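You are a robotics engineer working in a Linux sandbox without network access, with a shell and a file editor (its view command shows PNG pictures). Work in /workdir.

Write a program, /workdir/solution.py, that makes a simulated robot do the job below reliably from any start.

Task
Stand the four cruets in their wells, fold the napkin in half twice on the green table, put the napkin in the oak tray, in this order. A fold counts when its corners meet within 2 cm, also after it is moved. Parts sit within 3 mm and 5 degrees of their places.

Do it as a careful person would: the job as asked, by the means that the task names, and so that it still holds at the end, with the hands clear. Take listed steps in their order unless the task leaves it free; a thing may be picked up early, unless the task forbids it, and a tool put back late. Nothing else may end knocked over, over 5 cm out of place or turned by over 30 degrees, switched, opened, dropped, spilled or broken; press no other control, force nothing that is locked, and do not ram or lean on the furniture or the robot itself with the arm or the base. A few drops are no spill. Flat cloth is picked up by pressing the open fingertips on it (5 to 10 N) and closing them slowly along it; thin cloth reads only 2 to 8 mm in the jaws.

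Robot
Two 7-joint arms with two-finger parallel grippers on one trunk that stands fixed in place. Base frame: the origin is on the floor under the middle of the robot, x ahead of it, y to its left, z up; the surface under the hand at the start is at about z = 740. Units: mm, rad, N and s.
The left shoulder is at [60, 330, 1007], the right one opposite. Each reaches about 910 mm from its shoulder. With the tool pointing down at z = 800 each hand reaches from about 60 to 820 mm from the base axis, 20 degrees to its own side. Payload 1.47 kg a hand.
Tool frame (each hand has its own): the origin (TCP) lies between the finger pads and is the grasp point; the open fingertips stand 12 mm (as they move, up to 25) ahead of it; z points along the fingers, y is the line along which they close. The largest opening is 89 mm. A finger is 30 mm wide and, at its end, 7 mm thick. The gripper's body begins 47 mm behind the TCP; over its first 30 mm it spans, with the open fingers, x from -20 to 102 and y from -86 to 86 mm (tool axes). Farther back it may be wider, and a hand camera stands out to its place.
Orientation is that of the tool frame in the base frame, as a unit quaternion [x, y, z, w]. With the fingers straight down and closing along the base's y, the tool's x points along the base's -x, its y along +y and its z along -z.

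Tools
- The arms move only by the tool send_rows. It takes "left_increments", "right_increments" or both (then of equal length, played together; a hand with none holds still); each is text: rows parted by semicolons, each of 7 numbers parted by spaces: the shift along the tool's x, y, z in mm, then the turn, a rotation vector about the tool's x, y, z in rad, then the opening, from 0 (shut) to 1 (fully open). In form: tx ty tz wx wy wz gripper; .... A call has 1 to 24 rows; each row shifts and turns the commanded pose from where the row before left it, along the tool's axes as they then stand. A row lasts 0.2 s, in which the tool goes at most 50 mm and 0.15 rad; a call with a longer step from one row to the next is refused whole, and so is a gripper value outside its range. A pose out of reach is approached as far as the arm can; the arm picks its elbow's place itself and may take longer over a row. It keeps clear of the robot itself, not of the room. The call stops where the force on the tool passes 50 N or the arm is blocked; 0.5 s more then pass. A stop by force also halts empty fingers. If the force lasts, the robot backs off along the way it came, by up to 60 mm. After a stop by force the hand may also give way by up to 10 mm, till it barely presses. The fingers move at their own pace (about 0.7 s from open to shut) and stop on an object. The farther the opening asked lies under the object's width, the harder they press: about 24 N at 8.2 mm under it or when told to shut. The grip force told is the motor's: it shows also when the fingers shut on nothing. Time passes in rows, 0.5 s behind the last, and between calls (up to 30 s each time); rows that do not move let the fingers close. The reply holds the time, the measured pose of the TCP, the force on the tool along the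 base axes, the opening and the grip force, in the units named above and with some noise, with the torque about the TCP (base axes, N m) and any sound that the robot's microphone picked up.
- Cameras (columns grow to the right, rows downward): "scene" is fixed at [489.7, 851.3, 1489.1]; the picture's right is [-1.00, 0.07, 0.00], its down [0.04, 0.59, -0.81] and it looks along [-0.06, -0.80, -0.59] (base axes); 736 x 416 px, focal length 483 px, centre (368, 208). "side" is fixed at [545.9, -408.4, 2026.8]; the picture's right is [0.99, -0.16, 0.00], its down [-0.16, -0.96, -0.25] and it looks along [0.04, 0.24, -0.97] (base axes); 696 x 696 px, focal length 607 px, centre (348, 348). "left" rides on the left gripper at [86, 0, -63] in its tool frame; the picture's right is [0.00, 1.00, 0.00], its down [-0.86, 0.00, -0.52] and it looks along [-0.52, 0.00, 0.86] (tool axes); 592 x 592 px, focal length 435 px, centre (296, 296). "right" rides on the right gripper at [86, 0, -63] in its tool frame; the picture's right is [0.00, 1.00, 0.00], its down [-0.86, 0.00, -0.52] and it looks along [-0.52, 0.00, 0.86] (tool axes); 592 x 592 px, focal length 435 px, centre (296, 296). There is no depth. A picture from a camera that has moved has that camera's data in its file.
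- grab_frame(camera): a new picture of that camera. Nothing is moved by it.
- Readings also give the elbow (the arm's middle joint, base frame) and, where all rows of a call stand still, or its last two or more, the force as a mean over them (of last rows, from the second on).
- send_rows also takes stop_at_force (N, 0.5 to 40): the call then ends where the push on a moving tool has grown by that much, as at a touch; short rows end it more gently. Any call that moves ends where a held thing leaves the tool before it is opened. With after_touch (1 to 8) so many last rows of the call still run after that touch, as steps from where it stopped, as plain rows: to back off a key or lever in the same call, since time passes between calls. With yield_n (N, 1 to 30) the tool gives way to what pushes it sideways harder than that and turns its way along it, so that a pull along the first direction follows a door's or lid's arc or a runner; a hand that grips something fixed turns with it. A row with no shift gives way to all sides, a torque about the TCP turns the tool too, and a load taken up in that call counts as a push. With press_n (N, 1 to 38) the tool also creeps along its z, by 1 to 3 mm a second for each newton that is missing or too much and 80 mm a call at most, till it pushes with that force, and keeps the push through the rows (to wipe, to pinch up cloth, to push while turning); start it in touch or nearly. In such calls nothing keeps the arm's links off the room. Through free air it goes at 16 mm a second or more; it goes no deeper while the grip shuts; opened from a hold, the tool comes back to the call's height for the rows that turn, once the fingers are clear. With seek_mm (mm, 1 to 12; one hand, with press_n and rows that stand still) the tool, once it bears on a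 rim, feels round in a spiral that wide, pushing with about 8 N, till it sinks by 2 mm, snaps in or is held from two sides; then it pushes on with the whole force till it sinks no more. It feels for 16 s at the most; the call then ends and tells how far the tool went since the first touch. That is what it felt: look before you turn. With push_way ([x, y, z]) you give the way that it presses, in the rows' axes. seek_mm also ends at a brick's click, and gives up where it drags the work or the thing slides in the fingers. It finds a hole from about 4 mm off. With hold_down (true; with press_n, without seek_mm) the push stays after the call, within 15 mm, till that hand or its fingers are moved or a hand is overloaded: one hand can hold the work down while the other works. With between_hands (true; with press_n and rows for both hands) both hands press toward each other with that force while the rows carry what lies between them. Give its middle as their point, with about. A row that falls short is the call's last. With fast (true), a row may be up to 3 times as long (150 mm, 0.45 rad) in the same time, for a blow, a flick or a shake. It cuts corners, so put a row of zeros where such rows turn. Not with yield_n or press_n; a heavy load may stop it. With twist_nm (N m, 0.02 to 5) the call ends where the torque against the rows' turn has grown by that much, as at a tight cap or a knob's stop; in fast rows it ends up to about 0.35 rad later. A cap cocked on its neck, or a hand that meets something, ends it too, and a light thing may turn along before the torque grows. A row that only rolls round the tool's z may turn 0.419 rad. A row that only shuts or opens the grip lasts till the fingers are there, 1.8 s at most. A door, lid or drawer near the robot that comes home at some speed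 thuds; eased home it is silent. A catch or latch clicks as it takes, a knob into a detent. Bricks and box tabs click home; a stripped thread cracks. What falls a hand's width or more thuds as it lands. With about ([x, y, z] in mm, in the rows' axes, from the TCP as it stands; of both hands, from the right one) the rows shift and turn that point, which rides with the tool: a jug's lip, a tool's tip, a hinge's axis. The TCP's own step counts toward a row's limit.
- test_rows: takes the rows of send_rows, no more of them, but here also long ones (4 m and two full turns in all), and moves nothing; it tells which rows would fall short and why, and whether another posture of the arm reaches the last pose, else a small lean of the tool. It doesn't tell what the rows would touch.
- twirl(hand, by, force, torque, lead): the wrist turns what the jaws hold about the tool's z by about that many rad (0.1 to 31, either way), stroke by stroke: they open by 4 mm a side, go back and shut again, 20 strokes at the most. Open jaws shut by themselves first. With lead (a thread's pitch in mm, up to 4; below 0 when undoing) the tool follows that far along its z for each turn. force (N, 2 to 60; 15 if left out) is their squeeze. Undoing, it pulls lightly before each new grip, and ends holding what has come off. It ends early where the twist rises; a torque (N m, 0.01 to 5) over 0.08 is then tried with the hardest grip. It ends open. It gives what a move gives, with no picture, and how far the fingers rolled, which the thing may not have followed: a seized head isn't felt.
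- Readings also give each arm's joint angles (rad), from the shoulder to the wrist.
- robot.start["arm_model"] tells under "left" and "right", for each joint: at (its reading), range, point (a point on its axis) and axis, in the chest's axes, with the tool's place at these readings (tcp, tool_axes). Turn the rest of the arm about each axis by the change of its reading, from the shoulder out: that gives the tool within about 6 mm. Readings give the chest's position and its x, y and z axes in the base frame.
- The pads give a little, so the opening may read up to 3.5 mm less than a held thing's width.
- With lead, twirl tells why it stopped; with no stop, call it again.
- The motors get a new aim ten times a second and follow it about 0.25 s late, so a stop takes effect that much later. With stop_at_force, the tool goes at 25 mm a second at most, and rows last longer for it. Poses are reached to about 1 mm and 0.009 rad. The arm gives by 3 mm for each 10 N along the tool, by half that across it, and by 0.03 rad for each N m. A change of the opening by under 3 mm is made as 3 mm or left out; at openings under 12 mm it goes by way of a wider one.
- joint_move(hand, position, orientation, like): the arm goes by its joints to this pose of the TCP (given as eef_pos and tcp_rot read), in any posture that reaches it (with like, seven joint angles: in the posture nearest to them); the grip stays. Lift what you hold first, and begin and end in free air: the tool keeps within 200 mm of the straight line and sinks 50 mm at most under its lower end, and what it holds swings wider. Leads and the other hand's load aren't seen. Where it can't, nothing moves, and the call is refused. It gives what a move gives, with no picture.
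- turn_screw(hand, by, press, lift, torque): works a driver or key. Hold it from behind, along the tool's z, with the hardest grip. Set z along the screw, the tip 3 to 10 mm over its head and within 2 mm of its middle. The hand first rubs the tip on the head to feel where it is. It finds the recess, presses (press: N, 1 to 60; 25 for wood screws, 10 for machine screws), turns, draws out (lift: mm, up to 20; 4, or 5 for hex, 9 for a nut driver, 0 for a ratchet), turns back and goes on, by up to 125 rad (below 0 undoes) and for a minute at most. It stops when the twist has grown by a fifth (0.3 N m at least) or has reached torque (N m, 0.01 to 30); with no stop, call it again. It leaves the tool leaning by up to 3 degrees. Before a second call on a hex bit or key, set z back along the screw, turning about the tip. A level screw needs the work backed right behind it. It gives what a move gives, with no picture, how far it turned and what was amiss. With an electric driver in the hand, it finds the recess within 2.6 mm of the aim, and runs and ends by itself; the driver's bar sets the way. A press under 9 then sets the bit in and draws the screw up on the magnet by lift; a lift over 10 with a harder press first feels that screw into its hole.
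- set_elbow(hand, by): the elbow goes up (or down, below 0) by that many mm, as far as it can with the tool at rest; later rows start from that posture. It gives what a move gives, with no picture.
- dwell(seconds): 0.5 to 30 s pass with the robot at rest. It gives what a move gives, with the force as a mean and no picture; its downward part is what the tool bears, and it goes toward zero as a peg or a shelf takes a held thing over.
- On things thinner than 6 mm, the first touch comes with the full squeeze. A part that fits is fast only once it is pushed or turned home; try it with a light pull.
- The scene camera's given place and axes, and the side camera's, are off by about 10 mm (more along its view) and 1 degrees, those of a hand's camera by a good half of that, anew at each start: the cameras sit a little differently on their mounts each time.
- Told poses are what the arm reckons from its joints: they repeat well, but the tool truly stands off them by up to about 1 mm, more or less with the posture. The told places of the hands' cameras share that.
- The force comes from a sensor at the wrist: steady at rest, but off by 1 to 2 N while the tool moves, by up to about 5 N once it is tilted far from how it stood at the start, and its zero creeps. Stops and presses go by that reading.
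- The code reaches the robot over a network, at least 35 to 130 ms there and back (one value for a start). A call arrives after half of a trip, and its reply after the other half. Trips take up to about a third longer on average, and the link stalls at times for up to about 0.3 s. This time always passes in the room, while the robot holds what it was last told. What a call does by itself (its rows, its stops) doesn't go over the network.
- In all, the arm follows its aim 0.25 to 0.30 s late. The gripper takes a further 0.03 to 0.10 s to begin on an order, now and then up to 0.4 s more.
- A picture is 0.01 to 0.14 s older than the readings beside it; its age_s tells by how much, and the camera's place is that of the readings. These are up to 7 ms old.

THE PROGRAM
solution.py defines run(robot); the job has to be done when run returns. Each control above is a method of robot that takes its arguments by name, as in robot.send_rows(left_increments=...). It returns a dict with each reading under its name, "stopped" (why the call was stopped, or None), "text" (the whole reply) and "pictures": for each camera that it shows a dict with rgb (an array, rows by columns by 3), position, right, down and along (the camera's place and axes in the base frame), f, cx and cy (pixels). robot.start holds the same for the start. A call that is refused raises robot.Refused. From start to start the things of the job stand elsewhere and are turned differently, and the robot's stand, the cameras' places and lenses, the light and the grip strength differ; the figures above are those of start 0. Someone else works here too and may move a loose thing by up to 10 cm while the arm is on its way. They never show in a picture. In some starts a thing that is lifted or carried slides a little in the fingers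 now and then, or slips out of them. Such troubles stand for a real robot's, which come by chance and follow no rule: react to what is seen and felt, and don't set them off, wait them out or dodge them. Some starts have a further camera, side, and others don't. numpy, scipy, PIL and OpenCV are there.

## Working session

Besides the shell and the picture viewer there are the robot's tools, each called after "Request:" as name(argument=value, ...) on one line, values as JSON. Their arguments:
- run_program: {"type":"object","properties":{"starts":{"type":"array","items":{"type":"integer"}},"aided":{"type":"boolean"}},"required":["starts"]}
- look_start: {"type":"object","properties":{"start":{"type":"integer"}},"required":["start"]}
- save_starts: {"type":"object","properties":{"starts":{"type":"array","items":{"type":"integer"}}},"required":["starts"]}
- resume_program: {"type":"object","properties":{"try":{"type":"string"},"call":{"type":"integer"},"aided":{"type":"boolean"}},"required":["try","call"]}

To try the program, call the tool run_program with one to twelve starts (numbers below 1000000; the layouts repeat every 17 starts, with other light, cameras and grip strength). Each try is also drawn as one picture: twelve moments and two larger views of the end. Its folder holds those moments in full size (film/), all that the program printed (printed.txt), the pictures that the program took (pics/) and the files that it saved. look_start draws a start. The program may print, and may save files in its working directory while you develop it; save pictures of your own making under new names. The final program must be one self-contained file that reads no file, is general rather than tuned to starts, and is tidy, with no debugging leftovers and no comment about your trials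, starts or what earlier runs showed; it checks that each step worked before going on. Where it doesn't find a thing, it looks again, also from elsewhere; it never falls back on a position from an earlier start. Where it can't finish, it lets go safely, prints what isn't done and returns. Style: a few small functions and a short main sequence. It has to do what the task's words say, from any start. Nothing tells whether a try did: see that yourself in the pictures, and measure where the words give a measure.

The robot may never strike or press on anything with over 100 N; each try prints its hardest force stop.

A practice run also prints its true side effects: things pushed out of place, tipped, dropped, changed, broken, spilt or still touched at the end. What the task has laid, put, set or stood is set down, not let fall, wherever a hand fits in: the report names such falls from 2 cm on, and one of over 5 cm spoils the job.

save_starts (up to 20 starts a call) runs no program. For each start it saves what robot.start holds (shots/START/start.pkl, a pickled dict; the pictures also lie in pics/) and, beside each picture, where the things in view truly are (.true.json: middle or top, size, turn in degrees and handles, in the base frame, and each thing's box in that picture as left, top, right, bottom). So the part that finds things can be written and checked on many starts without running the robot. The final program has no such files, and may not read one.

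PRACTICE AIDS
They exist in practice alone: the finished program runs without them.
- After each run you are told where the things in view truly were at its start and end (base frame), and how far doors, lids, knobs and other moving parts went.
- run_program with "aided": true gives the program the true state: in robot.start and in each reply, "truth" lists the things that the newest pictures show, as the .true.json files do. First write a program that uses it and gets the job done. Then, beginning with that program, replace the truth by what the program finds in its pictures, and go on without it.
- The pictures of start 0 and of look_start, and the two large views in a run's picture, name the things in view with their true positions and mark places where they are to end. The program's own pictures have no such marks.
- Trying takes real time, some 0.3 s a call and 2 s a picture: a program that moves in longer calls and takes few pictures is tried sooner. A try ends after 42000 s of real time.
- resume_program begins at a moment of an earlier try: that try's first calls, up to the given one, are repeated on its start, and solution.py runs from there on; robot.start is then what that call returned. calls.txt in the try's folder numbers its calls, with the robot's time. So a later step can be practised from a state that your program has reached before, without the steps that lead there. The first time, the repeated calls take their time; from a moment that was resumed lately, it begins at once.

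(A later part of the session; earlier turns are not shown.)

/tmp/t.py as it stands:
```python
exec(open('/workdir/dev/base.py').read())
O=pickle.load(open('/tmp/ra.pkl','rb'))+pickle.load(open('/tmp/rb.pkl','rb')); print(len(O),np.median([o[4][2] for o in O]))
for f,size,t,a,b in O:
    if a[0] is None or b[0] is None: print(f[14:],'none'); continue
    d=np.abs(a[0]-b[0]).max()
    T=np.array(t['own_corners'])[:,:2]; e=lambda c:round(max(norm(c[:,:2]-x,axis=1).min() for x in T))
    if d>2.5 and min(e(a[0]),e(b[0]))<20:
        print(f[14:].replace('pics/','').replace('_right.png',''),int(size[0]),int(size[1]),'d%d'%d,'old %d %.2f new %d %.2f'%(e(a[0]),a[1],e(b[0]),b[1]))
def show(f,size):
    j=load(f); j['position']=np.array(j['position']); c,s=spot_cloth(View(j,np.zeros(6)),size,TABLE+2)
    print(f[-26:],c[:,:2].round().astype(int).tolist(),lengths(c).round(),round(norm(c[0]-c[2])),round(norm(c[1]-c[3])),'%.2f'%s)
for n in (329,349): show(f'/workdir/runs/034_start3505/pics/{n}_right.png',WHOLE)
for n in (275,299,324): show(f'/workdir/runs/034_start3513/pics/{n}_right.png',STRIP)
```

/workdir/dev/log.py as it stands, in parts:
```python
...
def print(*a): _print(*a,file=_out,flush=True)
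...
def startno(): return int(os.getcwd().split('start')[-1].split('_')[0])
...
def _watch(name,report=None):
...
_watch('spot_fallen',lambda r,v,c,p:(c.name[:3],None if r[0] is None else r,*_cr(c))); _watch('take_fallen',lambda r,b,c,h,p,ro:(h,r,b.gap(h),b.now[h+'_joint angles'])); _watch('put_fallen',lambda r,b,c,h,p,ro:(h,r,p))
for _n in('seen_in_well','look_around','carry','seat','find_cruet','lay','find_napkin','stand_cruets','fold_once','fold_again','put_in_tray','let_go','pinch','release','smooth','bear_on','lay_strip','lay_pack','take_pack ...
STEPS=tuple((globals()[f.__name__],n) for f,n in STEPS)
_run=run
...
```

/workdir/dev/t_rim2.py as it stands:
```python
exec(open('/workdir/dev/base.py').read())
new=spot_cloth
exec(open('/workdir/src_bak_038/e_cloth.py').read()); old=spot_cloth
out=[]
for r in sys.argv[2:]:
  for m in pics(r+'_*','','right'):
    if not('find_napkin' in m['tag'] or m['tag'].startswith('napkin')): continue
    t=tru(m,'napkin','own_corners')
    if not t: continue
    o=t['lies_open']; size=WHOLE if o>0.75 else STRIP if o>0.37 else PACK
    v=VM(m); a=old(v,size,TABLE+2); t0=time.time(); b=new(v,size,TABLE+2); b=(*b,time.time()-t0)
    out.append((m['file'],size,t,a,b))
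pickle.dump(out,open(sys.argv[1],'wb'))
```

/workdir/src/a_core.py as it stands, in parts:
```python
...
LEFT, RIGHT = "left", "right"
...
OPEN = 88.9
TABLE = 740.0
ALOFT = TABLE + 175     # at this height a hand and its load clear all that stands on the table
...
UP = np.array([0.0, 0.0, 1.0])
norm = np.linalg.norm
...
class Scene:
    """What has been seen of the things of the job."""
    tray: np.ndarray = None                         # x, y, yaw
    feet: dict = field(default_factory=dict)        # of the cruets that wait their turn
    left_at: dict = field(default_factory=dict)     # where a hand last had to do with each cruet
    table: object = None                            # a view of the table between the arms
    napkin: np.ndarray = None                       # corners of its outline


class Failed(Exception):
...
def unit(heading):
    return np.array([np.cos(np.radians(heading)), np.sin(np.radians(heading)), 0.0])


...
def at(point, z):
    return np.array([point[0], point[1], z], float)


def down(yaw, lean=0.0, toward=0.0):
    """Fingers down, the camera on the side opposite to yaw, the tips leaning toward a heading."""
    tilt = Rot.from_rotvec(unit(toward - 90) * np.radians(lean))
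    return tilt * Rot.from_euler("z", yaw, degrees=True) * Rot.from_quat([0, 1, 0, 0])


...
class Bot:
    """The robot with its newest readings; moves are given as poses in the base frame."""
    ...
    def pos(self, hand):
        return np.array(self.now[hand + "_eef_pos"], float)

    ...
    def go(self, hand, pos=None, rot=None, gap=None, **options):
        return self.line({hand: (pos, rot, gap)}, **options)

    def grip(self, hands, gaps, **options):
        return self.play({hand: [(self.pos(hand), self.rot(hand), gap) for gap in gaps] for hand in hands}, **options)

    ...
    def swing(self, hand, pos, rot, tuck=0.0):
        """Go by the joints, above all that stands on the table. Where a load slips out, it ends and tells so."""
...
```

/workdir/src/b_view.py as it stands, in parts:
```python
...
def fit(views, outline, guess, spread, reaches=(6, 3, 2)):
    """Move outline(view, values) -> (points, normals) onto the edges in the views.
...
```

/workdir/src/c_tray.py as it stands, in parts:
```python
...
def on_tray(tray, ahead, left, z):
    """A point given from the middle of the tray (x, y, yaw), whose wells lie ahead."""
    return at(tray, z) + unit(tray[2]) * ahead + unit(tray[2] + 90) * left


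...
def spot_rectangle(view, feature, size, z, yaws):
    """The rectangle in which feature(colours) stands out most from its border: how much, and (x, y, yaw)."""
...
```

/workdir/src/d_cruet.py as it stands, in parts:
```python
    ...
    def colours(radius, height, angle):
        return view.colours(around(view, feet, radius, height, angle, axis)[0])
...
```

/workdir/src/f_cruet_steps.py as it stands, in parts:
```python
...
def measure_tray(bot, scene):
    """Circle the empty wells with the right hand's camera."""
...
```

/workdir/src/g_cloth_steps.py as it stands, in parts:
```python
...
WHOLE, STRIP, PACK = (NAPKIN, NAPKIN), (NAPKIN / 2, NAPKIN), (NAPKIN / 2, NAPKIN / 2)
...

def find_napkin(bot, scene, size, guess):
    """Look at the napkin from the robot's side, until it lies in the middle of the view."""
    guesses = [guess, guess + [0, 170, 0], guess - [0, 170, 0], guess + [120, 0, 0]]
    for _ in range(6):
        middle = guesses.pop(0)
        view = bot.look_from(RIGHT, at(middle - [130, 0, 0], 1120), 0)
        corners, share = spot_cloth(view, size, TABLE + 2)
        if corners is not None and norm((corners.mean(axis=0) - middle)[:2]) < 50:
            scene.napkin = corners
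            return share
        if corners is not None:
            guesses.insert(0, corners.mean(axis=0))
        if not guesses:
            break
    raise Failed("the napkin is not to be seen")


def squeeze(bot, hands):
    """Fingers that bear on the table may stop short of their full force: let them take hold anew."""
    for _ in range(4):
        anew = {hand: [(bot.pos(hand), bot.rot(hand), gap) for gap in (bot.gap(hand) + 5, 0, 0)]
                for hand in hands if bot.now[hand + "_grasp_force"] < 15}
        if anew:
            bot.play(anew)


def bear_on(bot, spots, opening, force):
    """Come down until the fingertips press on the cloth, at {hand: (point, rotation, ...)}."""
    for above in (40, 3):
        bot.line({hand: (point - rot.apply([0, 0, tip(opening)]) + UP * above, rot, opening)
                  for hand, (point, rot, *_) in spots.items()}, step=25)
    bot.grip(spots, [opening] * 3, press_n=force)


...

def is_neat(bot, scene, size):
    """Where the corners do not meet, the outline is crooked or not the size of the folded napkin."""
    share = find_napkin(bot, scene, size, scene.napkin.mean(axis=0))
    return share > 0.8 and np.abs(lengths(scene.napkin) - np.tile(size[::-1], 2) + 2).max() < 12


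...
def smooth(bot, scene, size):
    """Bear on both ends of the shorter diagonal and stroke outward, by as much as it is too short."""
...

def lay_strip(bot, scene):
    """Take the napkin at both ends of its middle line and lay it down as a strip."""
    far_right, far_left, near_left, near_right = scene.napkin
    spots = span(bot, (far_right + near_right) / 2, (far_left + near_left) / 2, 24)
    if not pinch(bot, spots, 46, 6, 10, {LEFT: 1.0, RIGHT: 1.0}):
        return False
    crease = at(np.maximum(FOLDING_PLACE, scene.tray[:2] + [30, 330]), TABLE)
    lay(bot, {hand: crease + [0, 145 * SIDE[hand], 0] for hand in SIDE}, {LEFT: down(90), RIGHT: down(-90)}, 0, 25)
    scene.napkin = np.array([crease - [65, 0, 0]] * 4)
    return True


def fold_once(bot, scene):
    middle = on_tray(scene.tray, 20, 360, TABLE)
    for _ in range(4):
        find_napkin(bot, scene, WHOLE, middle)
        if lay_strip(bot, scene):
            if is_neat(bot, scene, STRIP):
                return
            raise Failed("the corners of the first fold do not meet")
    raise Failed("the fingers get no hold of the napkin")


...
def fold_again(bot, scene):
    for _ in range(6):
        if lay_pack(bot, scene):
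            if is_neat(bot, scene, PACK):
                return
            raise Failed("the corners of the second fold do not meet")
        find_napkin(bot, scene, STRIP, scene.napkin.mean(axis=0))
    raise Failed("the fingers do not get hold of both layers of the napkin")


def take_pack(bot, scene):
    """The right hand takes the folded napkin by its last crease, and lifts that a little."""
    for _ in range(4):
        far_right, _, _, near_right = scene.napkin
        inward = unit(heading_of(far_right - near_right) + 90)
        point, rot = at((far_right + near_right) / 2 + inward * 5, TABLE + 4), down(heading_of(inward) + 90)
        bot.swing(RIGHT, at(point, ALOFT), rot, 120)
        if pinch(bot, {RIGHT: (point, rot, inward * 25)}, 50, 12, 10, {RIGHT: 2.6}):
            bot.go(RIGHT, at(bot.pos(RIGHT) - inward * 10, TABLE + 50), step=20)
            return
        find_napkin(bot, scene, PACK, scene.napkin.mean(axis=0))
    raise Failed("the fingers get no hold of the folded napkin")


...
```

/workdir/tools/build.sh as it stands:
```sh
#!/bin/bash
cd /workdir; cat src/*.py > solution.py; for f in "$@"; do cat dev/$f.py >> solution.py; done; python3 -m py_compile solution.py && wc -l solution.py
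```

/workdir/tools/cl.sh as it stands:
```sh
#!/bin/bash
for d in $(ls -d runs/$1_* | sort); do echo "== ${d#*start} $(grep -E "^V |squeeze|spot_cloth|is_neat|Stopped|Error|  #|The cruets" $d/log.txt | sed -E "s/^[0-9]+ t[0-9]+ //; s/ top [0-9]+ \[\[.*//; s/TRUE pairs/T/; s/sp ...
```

```bash
cd /workdir; cat > src/e_cloth.py <<'E'


def cloth_outline(corners, z):
    """Points along the sides of a four-cornered piece of cloth, and their normals."""
    corners = np.c_[np.reshape(corners, (4, 2)), np.full(4, z)]
    sides = np.roll(corners, -1, axis=0) - corners
    points = corners[:, None] + sides[:, None] * np.linspace(0.04, 0.96, 30)[:, None]
    return points.reshape(-1, 3), np.repeat(np.cross(sides, UP) / norm(sides, axis=1, keepdims=True), 30, axis=0)


def lengths(corners):
    """Of the far, left, near and right side."""
    return norm(np.roll(corners, -1, axis=0) - corners, axis=1)


def excess(corners, size):
    """By how much each side is longer than that of flat cloth of this size."""
    return lengths(corners) - np.tile(size[::-1], 2) + 2


def fit_cloth(view, size, z):
    """Corners (far right, far left, near left, near right) of blue cloth of about this size, or None;
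    and the share of the straight lines between them that its edges follow."""
    def blue(colours):
        return np.clip(1.3 * colours[..., 2] - colours[..., 1] - 0.3 * np.median(view.image[..., 2]), -0.4, 0.3)
    score, (*middle, yaw) = spot_rectangle(view, blue, size, z, np.arange(-45, 45, 3))
    if score < 0.12:
        return None, 0.0
    guess = [middle + (unit(yaw) * size[0] * ahead + unit(yaw + 90) * size[1] * left)[:2] / 2
             for ahead, left in ((1, -1), (1, 1), (-1, 1), (-1, -1))]
    corners, share = fit([view], lambda _, values: cloth_outline(values, z), np.ravel(guess), 12.0, (14, 8, 4, 3))
    return np.c_[corners.reshape(4, 2), np.full(4, z)], share


def spot_cloth(view, size, z):
    """The best outline of cloth that lies flat, or is shortened by a ridge along or across it."""
    fits = [fit_cloth(view, np.subtract(size, ridge), z) for ridge in ((0, 0), (25, 0), (0, 25))]
    return max(fits, key=lambda found: -1 if found[0] is None else found[1] - excess(found[0], size).max() / 200)
E
(python3 dev/t_rim2.py /tmp/ra.pkl 019 025 033 030 & python3 dev/t_rim2.py /tmp/rb.pkl 012 031 017; wait) 2>&1 | tail -5
cat >> /tmp/t.py <<'E'
for f,size,t,a,b in O:
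    if size==WHOLE or a[0] is None: continue
    n=lambda r:r[1]>0.8 and np.abs(excess(r[0],size)).max()<12
    c=np.array(t['own_corners']); d=lambda i,j:norm(c[i]-c[j]); bad=max(d(0,3),d(1,2)) if size==STRIP else max(d(i,j) for i in range(4) for j in range(4))
    if n(a)!=n(b) or n(b)!=(bad<20): print('neat',f[14:],size,n(a),n(b),round(bad),excess(b[0],size).round(),'%.2f'%b[1])
E
python3 /tmp/t.py
```

```text
322 0.34442973136901855
019_start3183/239 340 340 d5 old 5 0.82 new 6 0.83
019_start3191/255 340 340 d4 old 6 0.88 new 10 0.90
025_start3310/243 340 340 d6 old 5 0.90 new 10 0.91
033_start3426/032 340 340 d3 old 5 0.88 new 7 0.90
033_start3426/052 340 340 d70 old 73 0.84 new 4 0.88
033_start3426/055 340 340 d30 old 32 0.70 new 3 0.87
033_start3426/106 170 340 d22 old 15 0.67 new 10 0.92
033_start3426/135 170 340 d25 old 21 0.60 new 17 0.84
033_start3453/057 340 340 d27 old 25 0.64 new 5 0.87
033_start3455/056 340 340 d4 old 11 0.75 new 7 0.77
033_start3455/141 170 340 d54 old 41 0.62 new 14 0.78
033_start3457/035 340 340 d15 old 14 0.75 new 6 0.86
033_start3460/055 340 340 d22 old 21 0.62 new 5 0.82
030_start3404/037 340 340 d7 old 7 0.86 new 9 0.87
030_start3409/032 340 340 d4 old 4 0.88 new 6 0.90
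030_start3410/031 340 340 d30 old 20 0.79 new 12 0.88
030_start3410/034 340 340 d20 old 6 0.79 new 14 0.86
030_start3410/108 170 340 d4 old 8 0.91 new 10 0.93
012_start1702/217 340 340 d5 old 3 0.65 new 6 0.68
012_start1706/215 340 340 d38 old 17 0.68 new 40 0.71
012_start1716/194 340 340 d12 old 16 0.68 new 28 0.70
031_start3423/035 340 340 d6 old 5 0.86 new 8 0.88
031_start3438/032 340 340 d8 old 8 0.86 new 9 0.87
017_start2745/212 170 340 d3 old 6 0.78 new 6 0.82
017_start2796/094 170 340 d2 old 7 0.82 new 7 0.83
017_start2796/175 170 340 d37 old 14 0.60 new 11 0.80
017_start2819/170 170 340 d9 old 15 0.82 new 18 0.81
017_start2819/212 170 340 d32 old 35 0.52 new 12 0.80
017_start2819/232 170 340 d26 old 28 0.53 new 11 0.80
017_start2819/251 170 340 d25 old 29 0.42 new 10 0.67
017_start2819/268 170 340 d4 old 12 0.62 new 11 0.67
017_start2826/035 340 340 d7 old 11 0.85 new 7 0.87
017_start2877/035 340 340 d8 old 9 0.84 new 10 0.87
art3505/pics/329_right.png [[680, -162], [634, 153], [298, 103], [343, -215]] [319. 340. 321. 341.] 465 469 0.65
art3505/pics/349_right.png [[670, -171], [635, 136], [307, 107], [353, -213]] [309. 330. 323. 320.] 458 449 0.57
art3513/pics/275_right.png [[590, -162], [591, 174], [424, 174], [422, -164]] [336. 167. 337. 169.] 374 378 0.93
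art3513/pics/299_right.png [[590, -156], [592, 163], [426, 164], [422, -153]] [320. 166. 317. 169.] 360 359 0.95
art3513/pics/324_right.png [[590, -214], [590, 147], [424, 146], [420, -214]] [361. 166. 360. 169.] 397 399 0.81
neat 033_start3426/pics/106_right.png (170.0, 340.0) False False 10 [-27.  -3. -21.   0.] 0.92
neat 033_start3426/pics/135_right.png (170.0, 340.0) False False 16 [-36.  -2. -28.  -1.] 0.84
neat 033_start3426/pics/162_right.png (170.0, 340.0) False False 16 [ 8. -8. 18.  6.] 0.77
neat 033_start3436/pics/075_right.png (170.0, 340.0) False False 19 [-13.   8.  14.  11.] 0.72
neat 033_start3455/pics/112_right.png (170.0, 340.0) False False 9 [-16.   3. -18.  -2.] 0.86
neat 033_start3455/pics/141_right.png (170.0, 340.0) False False 12 [-38.  -9. -39.   1.] 0.78
neat 033_start3459/pics/083_right.png (170.0, 340.0) False False 16 [-13.  -1.  12.  12.] 0.80
neat 033_start3462/pics/078_right.png (170.0, 340.0) False False 19 [-7.  2. 13. 15.] 0.79
neat 033_start3465/pics/081_right.png (170.0, 340.0) False False 4 [-12.   0.   2.  -1.] 0.80
neat 030_start3406/pics/107_right.png (170.0, 340.0) True True 31 [ 0. 10.  0. 11.] 0.96
neat 030_start3409/pics/108_right.png (170.0, 340.0) True True 23 [ 0. -1.  7. -1.] 0.91
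neat 017_start2745/pics/089_right.png (170.0, 340.0) False False 18 [-24.   5.  -6.  -0.] 0.88
neat 017_start2745/pics/109_right.png (170.0, 340.0) False False 14 [-17.   4.  -7.  -1.] 0.94
neat 017_start2745/pics/194_right.png (170.0, 340.0) False False 7 [-12.   6.  -8.  -1.] 0.82
neat 017_start2745/pics/212_right.png (170.0, 340.0) False False 7 [-14.   0.  -6.  -0.] 0.82
neat 017_start2796/pics/094_right.png (170.0, 340.0) False False 9 [-19.   1. -13.   0.] 0.83
neat 017_start2796/pics/113_right.png (170.0, 340.0) False False 11 [-17.   1.  -6.  -1.] 0.88
neat 017_start2796/pics/132_right.png (170.0, 340.0) False False 9 [-14.  -1.   0.  -1.] 0.92
neat 017_start2796/pics/175_right.png (170.0, 340.0) False False 14 [-36.   3. -21.  -0.] 0.80
neat 017_start2796/pics/193_right.png (170.0, 340.0) False False 14 [-30.   1. -17.  -2.] 0.82
neat 017_start2796/pics/211_right.png (170.0, 340.0) False False 7 [-24.  -0. -18.  -1.] 0.86
neat 017_start2796/pics/228_right.png (170.0, 340.0) False False 4 [-21.  -1. -12.  -0.] 0.88
neat 017_start2819/pics/089_right.png (170.0, 340.0) False False 11 [-16.   1. -15.   0.] 0.97
neat 017_start2819/pics/107_right.png (170.0, 340.0) False False 9 [-14.   0. -14.   0.] 0.86
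neat 017_start2819/pics/170_right.png (170.0, 340.0) False False 18 [-20.   1. -15.  -1.] 0.81
neat 017_start2819/pics/188_right.png (170.0, 340.0) False False 11 [-11.   3. -11.  -1.] 0.74
neat 017_start2819/pics/212_right.png (170.0, 340.0) False False 14 [-32.   8. -30.  -6.] 0.80
neat 017_start2819/pics/232_right.png (170.0, 340.0) False False 12 [-26.   7. -28.  -6.] 0.80
neat 017_start2819/pics/251_right.png (170.0, 340.0) False False 9 [-18.  19. -27.  -7.] 0.67
neat 017_start2819/pics/268_right.png (170.0, 340.0) False False 7 [-13.   1. -27.  -1.] 0.67
```

```bash
cd /workdir; python3 - <<'E'
p='src/e_cloth.py'; s=open(p).read()
a=s.index('def spot_cloth')
s=s[:a]+'''def spot_cloth(view, size, z):
    """The best outline of cloth that lies flat, or else is shortened by a ridge along or across it."""
    best = -np.inf, None, 0.0
    for ridge in ((0, 0), (25, 0), (0, 25)):
        corners, share = fit_cloth(view, np.subtract(size, ridge), z)
        merit = -np.inf if corners is None else share - excess(corners, size).max() / 200 - sum(ridge) / 800
        if merit > best[0]:
            best = merit, corners, share
    return best[1:]
'''
open(p,'w').write(s)
p='src/a_core.py'; s=open(p).read()
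s=s.replace('''    napkin: np.ndarray = None                       # corners of its outline
''','''    napkin: np.ndarray = None                       # corners of its outline
    straight: float = 0.0                           # share of that outline that runs straight from corner to corner
''')
open(p,'w').write(s)
p='src/g_cloth_steps.py'; s=open(p).read()
s=s.replace('''def find_napkin(bot, scene, size, guess):
    """Look at the napkin from the robot's side, until it lies in the middle of the view."""
''','''def find_napkin(bot, scene, size):
    """Look at the napkin from the robot's side, until it lies in the middle of the view."""
    guess = on_tray(scene.tray, 20, 360, TABLE) if scene.napkin is None else scene.napkin.mean(axis=0)
''')
s=s.replace('''            scene.napkin = corners
            return share
''','''            scene.napkin, scene.straight = corners, share
            return
''')
s=s.replace('''def is_neat(bot, scene, size):
    """Where the corners do not meet, the outline is crooked or not the size of the folded napkin."""
    share = find_napkin(bot, scene, size, scene.napkin.mean(axis=0))
    return share > 0.8 and np.abs(lengths(scene.napkin) - np.tile(size[::-1], 2) + 2).max() < 12
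''','''def is_neat(scene, size):
    """Where the corners do not meet, the outline is crooked or not the size of the folded napkin."""
    return scene.straight > 0.8 and np.abs(excess(scene.napkin, size)).max() < 12
''')
s=s.replace('''def lay_strip(bot, scene):''','''def flatten(bot, scene, size):
    """Look at the napkin, and smooth it for as long as ridges make it too short or too narrow."""
    find_napkin(bot, scene, size)
    for _ in range(5):
        if excess(scene.napkin, size).reshape(2, 2).mean(axis=0).min() > -9:
            return
        smooth(bot, scene, size)
        find_napkin(bot, scene, size)


def lay_strip(bot, scene):''')
s=s.replace('''    middle = on_tray(scene.tray, 20, 360, TABLE)
    for _ in range(4):
        find_napkin(bot, scene, WHOLE, middle)
        if lay_strip(bot, scene):
            if is_neat(bot, scene, STRIP):
''','''    for _ in range(4):
        flatten(bot, scene, WHOLE)
        if lay_strip(bot, scene):
            flatten(bot, scene, STRIP)
            if is_neat(scene, STRIP):
''')
s=s.replace('''            if is_neat(bot, scene, PACK):
''','''            find_napkin(bot, scene, PACK)
            if is_neat(scene, PACK):
''')
s=s.replace('''        find_napkin(bot, scene, STRIP, scene.napkin.mean(axis=0))
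''','''        flatten(bot, scene, STRIP)
''')
s=s.replace("find_napkin(bot, scene, PACK, scene.napkin.mean(axis=0))","find_napkin(bot, scene, PACK)")
open(p,'w').write(s)
p='dev/log.py'; s=open(p).read()
s=s.replace("'smooth','bear_on',","'bear_on',").replace("STEPS=tuple(","_watch('smooth',lambda *a:('SM',))\nSTEPS=tuple(")
open(p,'w').write(s)
E
sed -i 's/squeeze|spot_cloth|/squeeze|smooth SM|spot_cloth|/; s/s\/is_neat True\/ok\//s\/is_neat True\/ok\/; s\/smooth \/\//' tools/cl.sh
cat > dev/e25.py <<'E'


def _run(robot):
    k=[3516,3518,3521,3523,3525,3527,3528,3530,3533,3535,3538,3540].index(startno())
    bot,scene=Bot(robot),Scene(); measure_tray(bot,scene)
    dent=k%2==0
    if dent:
        t,depth,way=[(0.5,45,-70),(0.3,35,-90),(0.7,50,-60),(0.5,30,-110),(0.6,60,-90),(0.4,45,-50)][k//2]
        print('V dent',t,depth,way)
        find_napkin(bot,scene,WHOLE); fr,fl,nl,nr=scene.napkin
        p=at(nl+(fl-nl)*t+unit(-90)*10,TABLE+1)
        bot.swing(RIGHT,at(p,ALOFT),down(90+180),60)
        bear_on(bot,{RIGHT:(p,down(270))},0,5)
        bot.go(RIGHT,bot.pos(RIGHT)+unit(way)*depth,step=10,press_n=5)
        bot.go(RIGHT,at(bot.pos(RIGHT),ALOFT)); bot.grip([RIGHT],[OPEN])
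    else: print('V miss')
    real=globals()['pinch']; n={46:int(dent),48:0}
    def fake(b,sp,o,f,r,l):
        n[o]+=1
        return real(b,sp,o,f,r,{LEFT:99,RIGHT:99} if n[o]==1 else l)
    globals()['pinch']=fake
    try: fold_once(bot,scene); fold_again(bot,scene)
    except Failed as e: print('Stopped',e)
E
tools/build.sh log e25
```

```text
1287 solution.py
```

Request:
run_program(starts=[3516,3518,3521,3523,3525,3527,3528,3530,3533,3535,3538,3540], aided=true)

```text
start 3516: the program ran to its end; ended at 372 s after 216 calls; force stops 0; side effects: none; picture: runs/039_start3516/film.png
truly, at the start (base frame, mm): salt shaker middle [550.0, 281.0, 771.0], turned -129.0 degrees; pepper shaker middle [653.0, 342.0, 773.0], turned 91.0 degrees; vinegar cruet middle [408.0, 330.0, 785.0], turned 124.0 degrees; oil cruet middle [737.0, 279.0, 785.0], turned -90.0 degrees; napkin middle [521.0, 6.0, 741.0], its own corners [[701.0, -150.0, 741.0], [675.0, 186.0, 741.0], [341.0, 160.0, 741.0], [363.0, -170.0, 741.0]], 100% lying open; green table top [695.0, -33.0, 740.0], turned 90.0 degrees; oak tray top [474.0, -330.0, 748.0], turned 90.0 degrees; oak tray middle [510.0, -330.0, 752.0], turned -90.0 degrees
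truly, at the end (base frame, mm): salt shaker middle [550.0, 281.0, 771.0], turned -129.0 degrees; pepper shaker middle [653.0, 342.0, 773.0], turned 91.0 degrees; vinegar cruet middle [408.0, 330.0, 785.0], turned 124.0 degrees; oil cruet middle [737.0, 279.0, 785.0], turned -90.0 degrees; napkin middle [502.0, 40.0, 743.0], its own corners [[424.0, 122.0, 741.0], [426.0, 126.0, 742.0], [423.0, 124.0, 742.0], [418.0, 113.0, 741.0]], 25% lying open; green table top [695.0, -33.0, 740.0], turned 90.0 degrees; oak tray top [473.0, -334.0, 748.0], turned 91.0 degrees

start 3518: the program ran to its end; ended at 292 s after 169 calls; force stops 0; side effects: none; picture: runs/039_start3518/film.png
truly, at the start (base frame, mm): salt shaker middle [389.0, 217.0, 771.0], turned 177.0 degrees; pepper shaker middle [458.0, 300.0, 773.0], turned -67.0 degrees; vinegar cruet middle [601.0, 383.0, 785.0], turned -100.0 degrees; oil cruet middle [683.0, 265.0, 785.0], turned 56.0 degrees; napkin middle [578.0, 68.0, 742.0], its own corners [[768.0, -73.0, 741.0], [723.0, 249.0, 741.0], [390.0, 204.0, 740.0], [432.0, -116.0, 741.0]], 98% lying open; green table top [745.0, -33.0, 740.0], turned 90.0 degrees; oak tray top [524.0, -330.0, 748.0], turned 90.0 degrees; oak tray middle [560.0, -330.0, 752.0], turned -90.0 degrees
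truly, at the end (base frame, mm): salt shaker middle [389.0, 217.0, 771.0], turned 177.0 degrees; pepper shaker middle [458.0, 300.0, 773.0], turned -67.0 degrees; vinegar cruet middle [601.0, 383.0, 785.0], turned -100.0 degrees; oil cruet middle [683.0, 265.0, 785.0], turned 56.0 degrees; napkin middle [521.0, 42.0, 742.0], its own corners [[442.0, 123.0, 741.0], [441.0, 125.0, 742.0], [441.0, 125.0, 743.0], [438.0, 114.0, 741.0]], 25% lying open; green table top [745.0, -33.0, 740.0], turned 90.0 degrees; oak tray top [524.0, -330.0, 748.0], turned 90.0 degrees

start 3521: the program ran to its end; ended at 402 s after 230 calls; force stops 0; side effects: none; picture: runs/039_start3521/film.png
truly, at the start (base frame, mm): salt shaker middle [296.0, 328.0, 771.0], turned -48.0 degrees; pepper shaker middle [296.0, 390.0, 773.0], turned -177.0 degrees; vinegar cruet middle [480.0, 376.0, 785.0], turned 64.0 degrees; oil cruet middle [706.0, 302.0, 785.0], turned 84.0 degrees; napkin middle [445.0, 82.0, 741.0], its own corners [[636.0, -60.0, 741.0], [586.0, 273.0, 741.0], [254.0, 222.0, 741.0], [300.0, -105.0, 741.0]], 100% lying open; green table top [595.0, 17.0, 740.0], turned 90.0 degrees; oak tray top [374.0, -280.0, 748.0], turned 90.0 degrees; oak tray middle [410.0, -280.0, 752.0], turned -90.0 degrees
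truly, at the end (base frame, mm): salt shaker middle [296.0, 328.0, 771.0], turned -48.0 degrees; pepper shaker middle [296.0, 390.0, 773.0], turned -177.0 degrees; vinegar cruet middle [480.0, 376.0, 785.0], turned 64.0 degrees; oil cruet middle [706.0, 302.0, 785.0], turned 84.0 degrees; napkin middle [493.0, 76.0, 744.0], its own corners [[419.0, 160.0, 741.0], [411.0, 162.0, 742.0], [387.0, 121.0, 741.0], [405.0, 136.0, 741.0]], 28% lying open; green table top [595.0, 17.0, 740.0], turned 90.0 degrees; oak tray top [374.0, -280.0, 748.0], turned 90.0 degrees

start 3523: the program ran to its end; ended at 310 s after 164 calls; force stops 0; side effects: none; picture: runs/039_start3523/film.png
truly, at the start (base frame, mm): salt shaker middle [575.0, 254.0, 771.0], turned 114.0 degrees; pepper shaker middle [456.0, 369.0, 773.0], turned 58.0 degrees; vinegar cruet middle [427.0, 229.0, 785.0], turned -125.0 degrees; oil cruet middle [605.0, 356.0, 785.0], turned -62.0 degrees; napkin middle [563.0, 6.0, 741.0], its own corners [[766.0, -120.0, 741.0], [689.0, 205.0, 741.0], [362.0, 130.0, 741.0], [435.0, -193.0, 741.0]], 100% lying open; green table top [745.0, -33.0, 740.0], turned 90.0 degrees; oak tray top [524.0, -330.0, 748.0], turned 90.0 degrees; oak tray middle [560.0, -330.0, 752.0], turned -90.0 degrees
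truly, at the end (base frame, mm): salt shaker middle [575.0, 254.0, 771.0], turned 114.0 degrees; pepper shaker middle [456.0, 369.0, 773.0], turned 58.0 degrees; vinegar cruet middle [427.0, 229.0, 785.0], turned -125.0 degrees; oil cruet middle [605.0, 356.0, 785.0], turned -62.0 degrees; napkin middle [519.0, 40.0, 742.0], its own corners [[438.0, 120.0, 741.0], [437.0, 121.0, 742.0], [435.0, 121.0, 743.0], [434.0, 110.0, 741.0]], 26% lying open; green table top [745.0, -33.0, 740.0], turned 90.0 degrees; oak tray top [524.0, -330.0, 748.0], turned 90.0 degrees

start 3525: the program ran to its end; ended at 289 s after 162 calls; force stops 0; side effects: none; picture: runs/039_start3525/film.png
truly, at the start (base frame, mm): salt shaker middle [663.0, 227.0, 771.0], turned 57.0 degrees; pepper shaker middle [487.0, 255.0, 773.0], turned 172.0 degrees; vinegar cruet middle [361.0, 366.0, 785.0], turned -7.0 degrees; oil cruet middle [251.0, 401.0, 785.0], turned -129.0 degrees; napkin middle [408.0, 55.0, 741.0], its own corners [[592.0, -96.0, 741.0], [558.0, 238.0, 741.0], [224.0, 204.0, 741.0], [254.0, -125.0, 741.0]], 100% lying open; green table top [595.0, -33.0, 740.0], turned 90.0 degrees; oak tray top [374.0, -330.0, 748.0], turned 90.0 degrees; oak tray middle [410.0, -330.0, 752.0], turned -90.0 degrees; tray leaflet middle [780.0, -297.0, 873.0], turned -95.0 degrees
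truly, at the end (base frame, mm): salt shaker middle [663.0, 227.0, 771.0], turned 57.0 degrees; pepper shaker middle [487.0, 255.0, 773.0], turned 172.0 degrees; vinegar cruet middle [361.0, 366.0, 785.0], turned -7.0 degrees; oil cruet middle [251.0, 401.0, 785.0], turned -129.0 degrees; napkin middle [508.0, 42.0, 742.0], its own corners [[432.0, 126.0, 741.0], [430.0, 128.0, 742.0], [429.0, 128.0, 743.0], [429.0, 116.0, 741.0]], 26% lying open; green table top [595.0, -33.0, 740.0], turned 90.0 degrees; oak tray top [374.0, -330.0, 748.0], turned 90.0 degrees

start 3527: the program ran to its end; ended at 297 s after 170 calls; force stops 0; side effects: none; picture: runs/039_start3527/film.png
truly, at the start (base frame, mm): salt shaker middle [315.0, 330.0, 771.0], turned -113.0 degrees; pepper shaker middle [484.0, 406.0, 773.0], turned 5.0 degrees; vinegar cruet middle [437.0, 273.0, 785.0], turned 61.0 degrees; oil cruet middle [549.0, 380.0, 785.0], turned -164.0 degrees; napkin middle [428.0, 4.0, 741.0], its own corners [[613.0, -146.0, 741.0], [577.0, 188.0, 741.0], [243.0, 152.0, 741.0], [275.0, -177.0, 741.0]], 100% lying open; green table top [595.0, -33.0, 740.0], turned 90.0 degrees; oak tray middle [410.0, -330.0, 752.0], turned -90.0 degrees; tray leaflet middle [802.0, -276.0, 873.0], turned -79.0 degrees
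truly, at the end (base frame, mm): salt shaker middle [315.0, 330.0, 771.0], turned -113.0 degrees; pepper shaker middle [484.0, 406.0, 773.0], turned 5.0 degrees; vinegar cruet middle [437.0, 273.0, 785.0], turned 61.0 degrees; oil cruet middle [549.0, 380.0, 785.0], turned -164.0 degrees; napkin middle [500.0, 39.0, 743.0], its own corners [[420.0, 119.0, 741.0], [420.0, 122.0, 742.0], [419.0, 121.0, 742.0], [418.0, 112.0, 741.0]], 27% lying open; green table top [595.0, -33.0, 740.0], turned 90.0 degrees; oak tray top [374.0, -330.0, 748.0], turned 90.0 degrees

start 3528: the program ran to its end; ended at 568 s after 319 calls; force stops 0; side effects: none; picture: runs/039_start3528/film.png
truly, at the start (base frame, mm): salt shaker middle [593.0, 268.0, 771.0], turned 111.0 degrees; pepper shaker middle [343.0, 316.0, 773.0], turned -168.0 degrees; vinegar cruet middle [490.0, 387.0, 785.0], turned 0.0 degrees; oil cruet middle [766.0, 340.0, 785.0], turned -51.0 degrees; napkin middle [447.0, 63.0, 741.0], its own corners [[642.0, -75.0, 741.0], [583.0, 256.0, 741.0], [254.0, 198.0, 741.0], [307.0, -129.0, 741.0]], 100% lying open; green table top [645.0, -33.0, 740.0], turned 90.0 degrees; oak tray top [424.0, -330.0, 748.0], turned 90.0 degrees; oak tray middle [460.0, -330.0, 752.0], turned -90.0 degrees
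truly, at the end (base frame, mm): salt shaker middle [593.0, 268.0, 771.0], turned 111.0 degrees; pepper shaker middle [343.0, 316.0, 773.0], turned -168.0 degrees; vinegar cruet middle [490.0, 387.0, 785.0], turned 0.0 degrees; oil cruet middle [766.0, 340.0, 785.0], turned -51.0 degrees; napkin middle [505.0, 41.0, 742.0], its own corners [[430.0, 124.0, 741.0], [429.0, 126.0, 742.0], [428.0, 126.0, 743.0], [426.0, 116.0, 741.0]], 26% lying open; green table top [645.0, -33.0, 740.0], turned 90.0 degrees; oak tray top [424.0, -330.0, 748.0], turned 90.0 degrees

start 3530: the program ran to its end; ended at 306 s after 164 calls; force stops 0; side effects: none; picture: runs/039_start3530/film.png
truly, at the start (base frame, mm): salt shaker middle [424.0, 228.0, 771.0], turned 151.0 degrees; pepper shaker middle [724.0, 218.0, 773.0], turned 13.0 degrees; vinegar cruet middle [520.0, 232.0, 785.0], turned 95.0 degrees; oil cruet middle [713.0, 292.0, 785.0], turned -131.0 degrees; napkin middle [518.0, 11.0, 741.0], its own corners [[707.0, -134.0, 741.0], [661.0, 200.0, 741.0], [329.0, 154.0, 741.0], [371.0, -174.0, 741.0]], 100% lying open; green table top [695.0, -33.0, 740.0], turned 90.0 degrees; oak tray top [474.0, -330.0, 748.0], turned 90.0 degrees; oak tray middle [510.0, -330.0, 752.0], turned -90.0 degrees
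truly, at the end (base frame, mm): salt shaker middle [424.0, 228.0, 771.0], turned 151.0 degrees; pepper shaker middle [724.0, 218.0, 773.0], turned 13.0 degrees; vinegar cruet middle [520.0, 232.0, 785.0], turned 95.0 degrees; oil cruet middle [713.0, 292.0, 785.0], turned -131.0 degrees; napkin middle [503.0, 39.0, 743.0], its own corners [[422.0, 118.0, 741.0], [424.0, 122.0, 742.0], [422.0, 122.0, 742.0], [418.0, 108.0, 741.0]], 26% lying open; green table top [695.0, -33.0, 740.0], turned 90.0 degrees; oak tray top [474.0, -330.0, 748.0], turned 90.0 degrees

start 3533: the program ran to its end; ended at 658 s after 446 calls; force stops 0; side effects: none; picture: runs/039_start3533/film.png
truly, at the start (base frame, mm): salt shaker middle [550.0, 281.0, 771.0], turned -129.0 degrees; pepper shaker middle [653.0, 342.0, 773.0], turned 91.0 degrees; vinegar cruet middle [408.0, 330.0, 785.0], turned 124.0 degrees; oil cruet middle [737.0, 279.0, 785.0], turned -90.0 degrees; napkin middle [521.0, 6.0, 741.0], its own corners [[701.0, -150.0, 741.0], [675.0, 186.0, 741.0], [341.0, 160.0, 741.0], [363.0, -170.0, 741.0]], 100% lying open; green table top [695.0, -33.0, 740.0], turned 90.0 degrees; oak tray top [474.0, -330.0, 748.0], turned 90.0 degrees; oak tray middle [510.0, -330.0, 752.0], turned -90.0 degrees; tray leaflet middle [841.0, -302.0, 873.0], turned -93.0 degrees
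truly, at the end (base frame, mm): salt shaker middle [550.0, 281.0, 771.0], turned -129.0 degrees; pepper shaker middle [653.0, 342.0, 773.0], turned 91.0 degrees; vinegar cruet middle [408.0, 330.0, 785.0], turned 124.0 degrees; oil cruet middle [738.0, 290.0, 785.0], turned -87.0 degrees; napkin middle [643.0, 14.0, 749.0], its own corners [[677.0, -47.0, 741.0], [789.0, 92.0, 741.0], [471.0, 29.0, 741.0], [565.0, -144.0, 741.0]], 42% lying open; green table top [695.0, -33.0, 740.0], turned 90.0 degrees; oak tray top [474.0, -330.0, 748.0], turned 90.0 degrees; tray leaflet middle [841.0, -302.0, 873.0], turned -93.0 degrees; oak tray middle [510.0, -330.0, 752.0], turned -90.0 degrees

start 3535: the program ran to its end; ended at 656 s after 354 calls; force stops 0; side effects: none; picture: runs/039_start3535/film.png
truly, at the start (base frame, mm): salt shaker middle [389.0, 217.0, 771.0], turned 177.0 degrees; pepper shaker middle [458.0, 300.0, 773.0], turned -67.0 degrees; vinegar cruet middle [601.0, 382.0, 785.0], turned -100.0 degrees; oil cruet middle [683.0, 264.0, 785.0], turned 56.0 degrees; napkin middle [578.0, 68.0, 742.0], its own corners [[768.0, -73.0, 741.0], [723.0, 249.0, 741.0], [390.0, 204.0, 740.0], [432.0, -116.0, 741.0]], 98% lying open; green table top [745.0, -33.0, 740.0], turned 90.0 degrees; oak tray top [524.0, -330.0, 748.0], turned 90.0 degrees; oak tray middle [560.0, -330.0, 752.0], turned -90.0 degrees
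truly, at the end (base frame, mm): salt shaker middle [389.0, 217.0, 771.0], turned 177.0 degrees; pepper shaker middle [458.0, 300.0, 773.0], turned -67.0 degrees; vinegar cruet middle [601.0, 382.0, 785.0], turned -100.0 degrees; oil cruet middle [683.0, 264.0, 785.0], turned 56.0 degrees; napkin middle [533.0, 4.0, 741.0], its own corners [[411.0, -140.0, 741.0], [500.0, 185.0, 741.0], [497.0, 184.0, 741.0], [412.0, -140.0, 742.0]], 51% lying open; green table top [745.0, -33.0, 740.0], turned 90.0 degrees; oak tray top [524.0, -330.0, 748.0], turned 90.0 degrees

start 3538: the program ran to its end; ended at 311 s after 173 calls; force stops 0; side effects: none; picture: runs/039_start3538/film.png
truly, at the start (base frame, mm): salt shaker middle [296.0, 328.0, 771.0], turned -48.0 degrees; pepper shaker middle [296.0, 390.0, 773.0], turned -177.0 degrees; vinegar cruet middle [480.0, 376.0, 785.0], turned 64.0 degrees; oil cruet middle [706.0, 302.0, 785.0], turned 84.0 degrees; napkin middle [445.0, 82.0, 741.0], its own corners [[636.0, -60.0, 741.0], [586.0, 273.0, 741.0], [254.0, 222.0, 741.0], [300.0, -105.0, 741.0]], 100% lying open; green table top [595.0, 17.0, 740.0], turned 90.0 degrees; oak tray top [374.0, -280.0, 748.0], turned 90.0 degrees; oak tray middle [410.0, -280.0, 752.0], turned -90.0 degrees
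truly, at the end (base frame, mm): salt shaker middle [296.0, 328.0, 771.0], turned -48.0 degrees; pepper shaker middle [296.0, 390.0, 773.0], turned -177.0 degrees; vinegar cruet middle [480.0, 376.0, 785.0], turned 64.0 degrees; oil cruet middle [706.0, 302.0, 785.0], turned 84.0 degrees; napkin middle [499.0, 79.0, 743.0], its own corners [[422.0, 159.0, 741.0], [419.0, 162.0, 742.0], [417.0, 162.0, 743.0], [417.0, 151.0, 741.0]], 26% lying open; green table top [595.0, 17.0, 740.0], turned 90.0 degrees; oak tray top [374.0, -280.0, 748.0], turned 90.0 degrees

start 3540: the program ran to its end; ended at 619 s after 327 calls; force stops 0; side effects: none; picture: runs/039_start3540/film.png
truly, at the start (base frame, mm): salt shaker middle [575.0, 254.0, 771.0], turned 114.0 degrees; pepper shaker middle [456.0, 369.0, 773.0], turned 58.0 degrees; vinegar cruet middle [427.0, 229.0, 785.0], turned -125.0 degrees; oil cruet middle [605.0, 356.0, 785.0], turned -62.0 degrees; napkin middle [563.0, 6.0, 741.0], its own corners [[766.0, -120.0, 741.0], [689.0, 205.0, 741.0], [362.0, 130.0, 741.0], [435.0, -193.0, 741.0]], 100% lying open; green table top [745.0, -33.0, 740.0], turned 90.0 degrees; oak tray top [524.0, -330.0, 748.0], turned 90.0 degrees; oak tray middle [560.0, -330.0, 752.0], turned -90.0 degrees
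truly, at the end (base frame, mm): salt shaker middle [575.0, 254.0, 771.0], turned 114.0 degrees; pepper shaker middle [456.0, 369.0, 773.0], turned 58.0 degrees; vinegar cruet middle [427.0, 229.0, 785.0], turned -125.0 degrees; oil cruet middle [605.0, 356.0, 785.0], turned -62.0 degrees; napkin middle [535.0, -4.0, 741.0], its own corners [[429.0, -162.0, 741.0], [487.0, 171.0, 741.0], [488.0, 179.0, 741.0], [422.0, -148.0, 741.0]], 52% lying open; green table top [745.0, -33.0, 740.0], turned 90.0 degrees; oak tray top [524.0, -330.0, 748.0], turned 90.0 degrees
```

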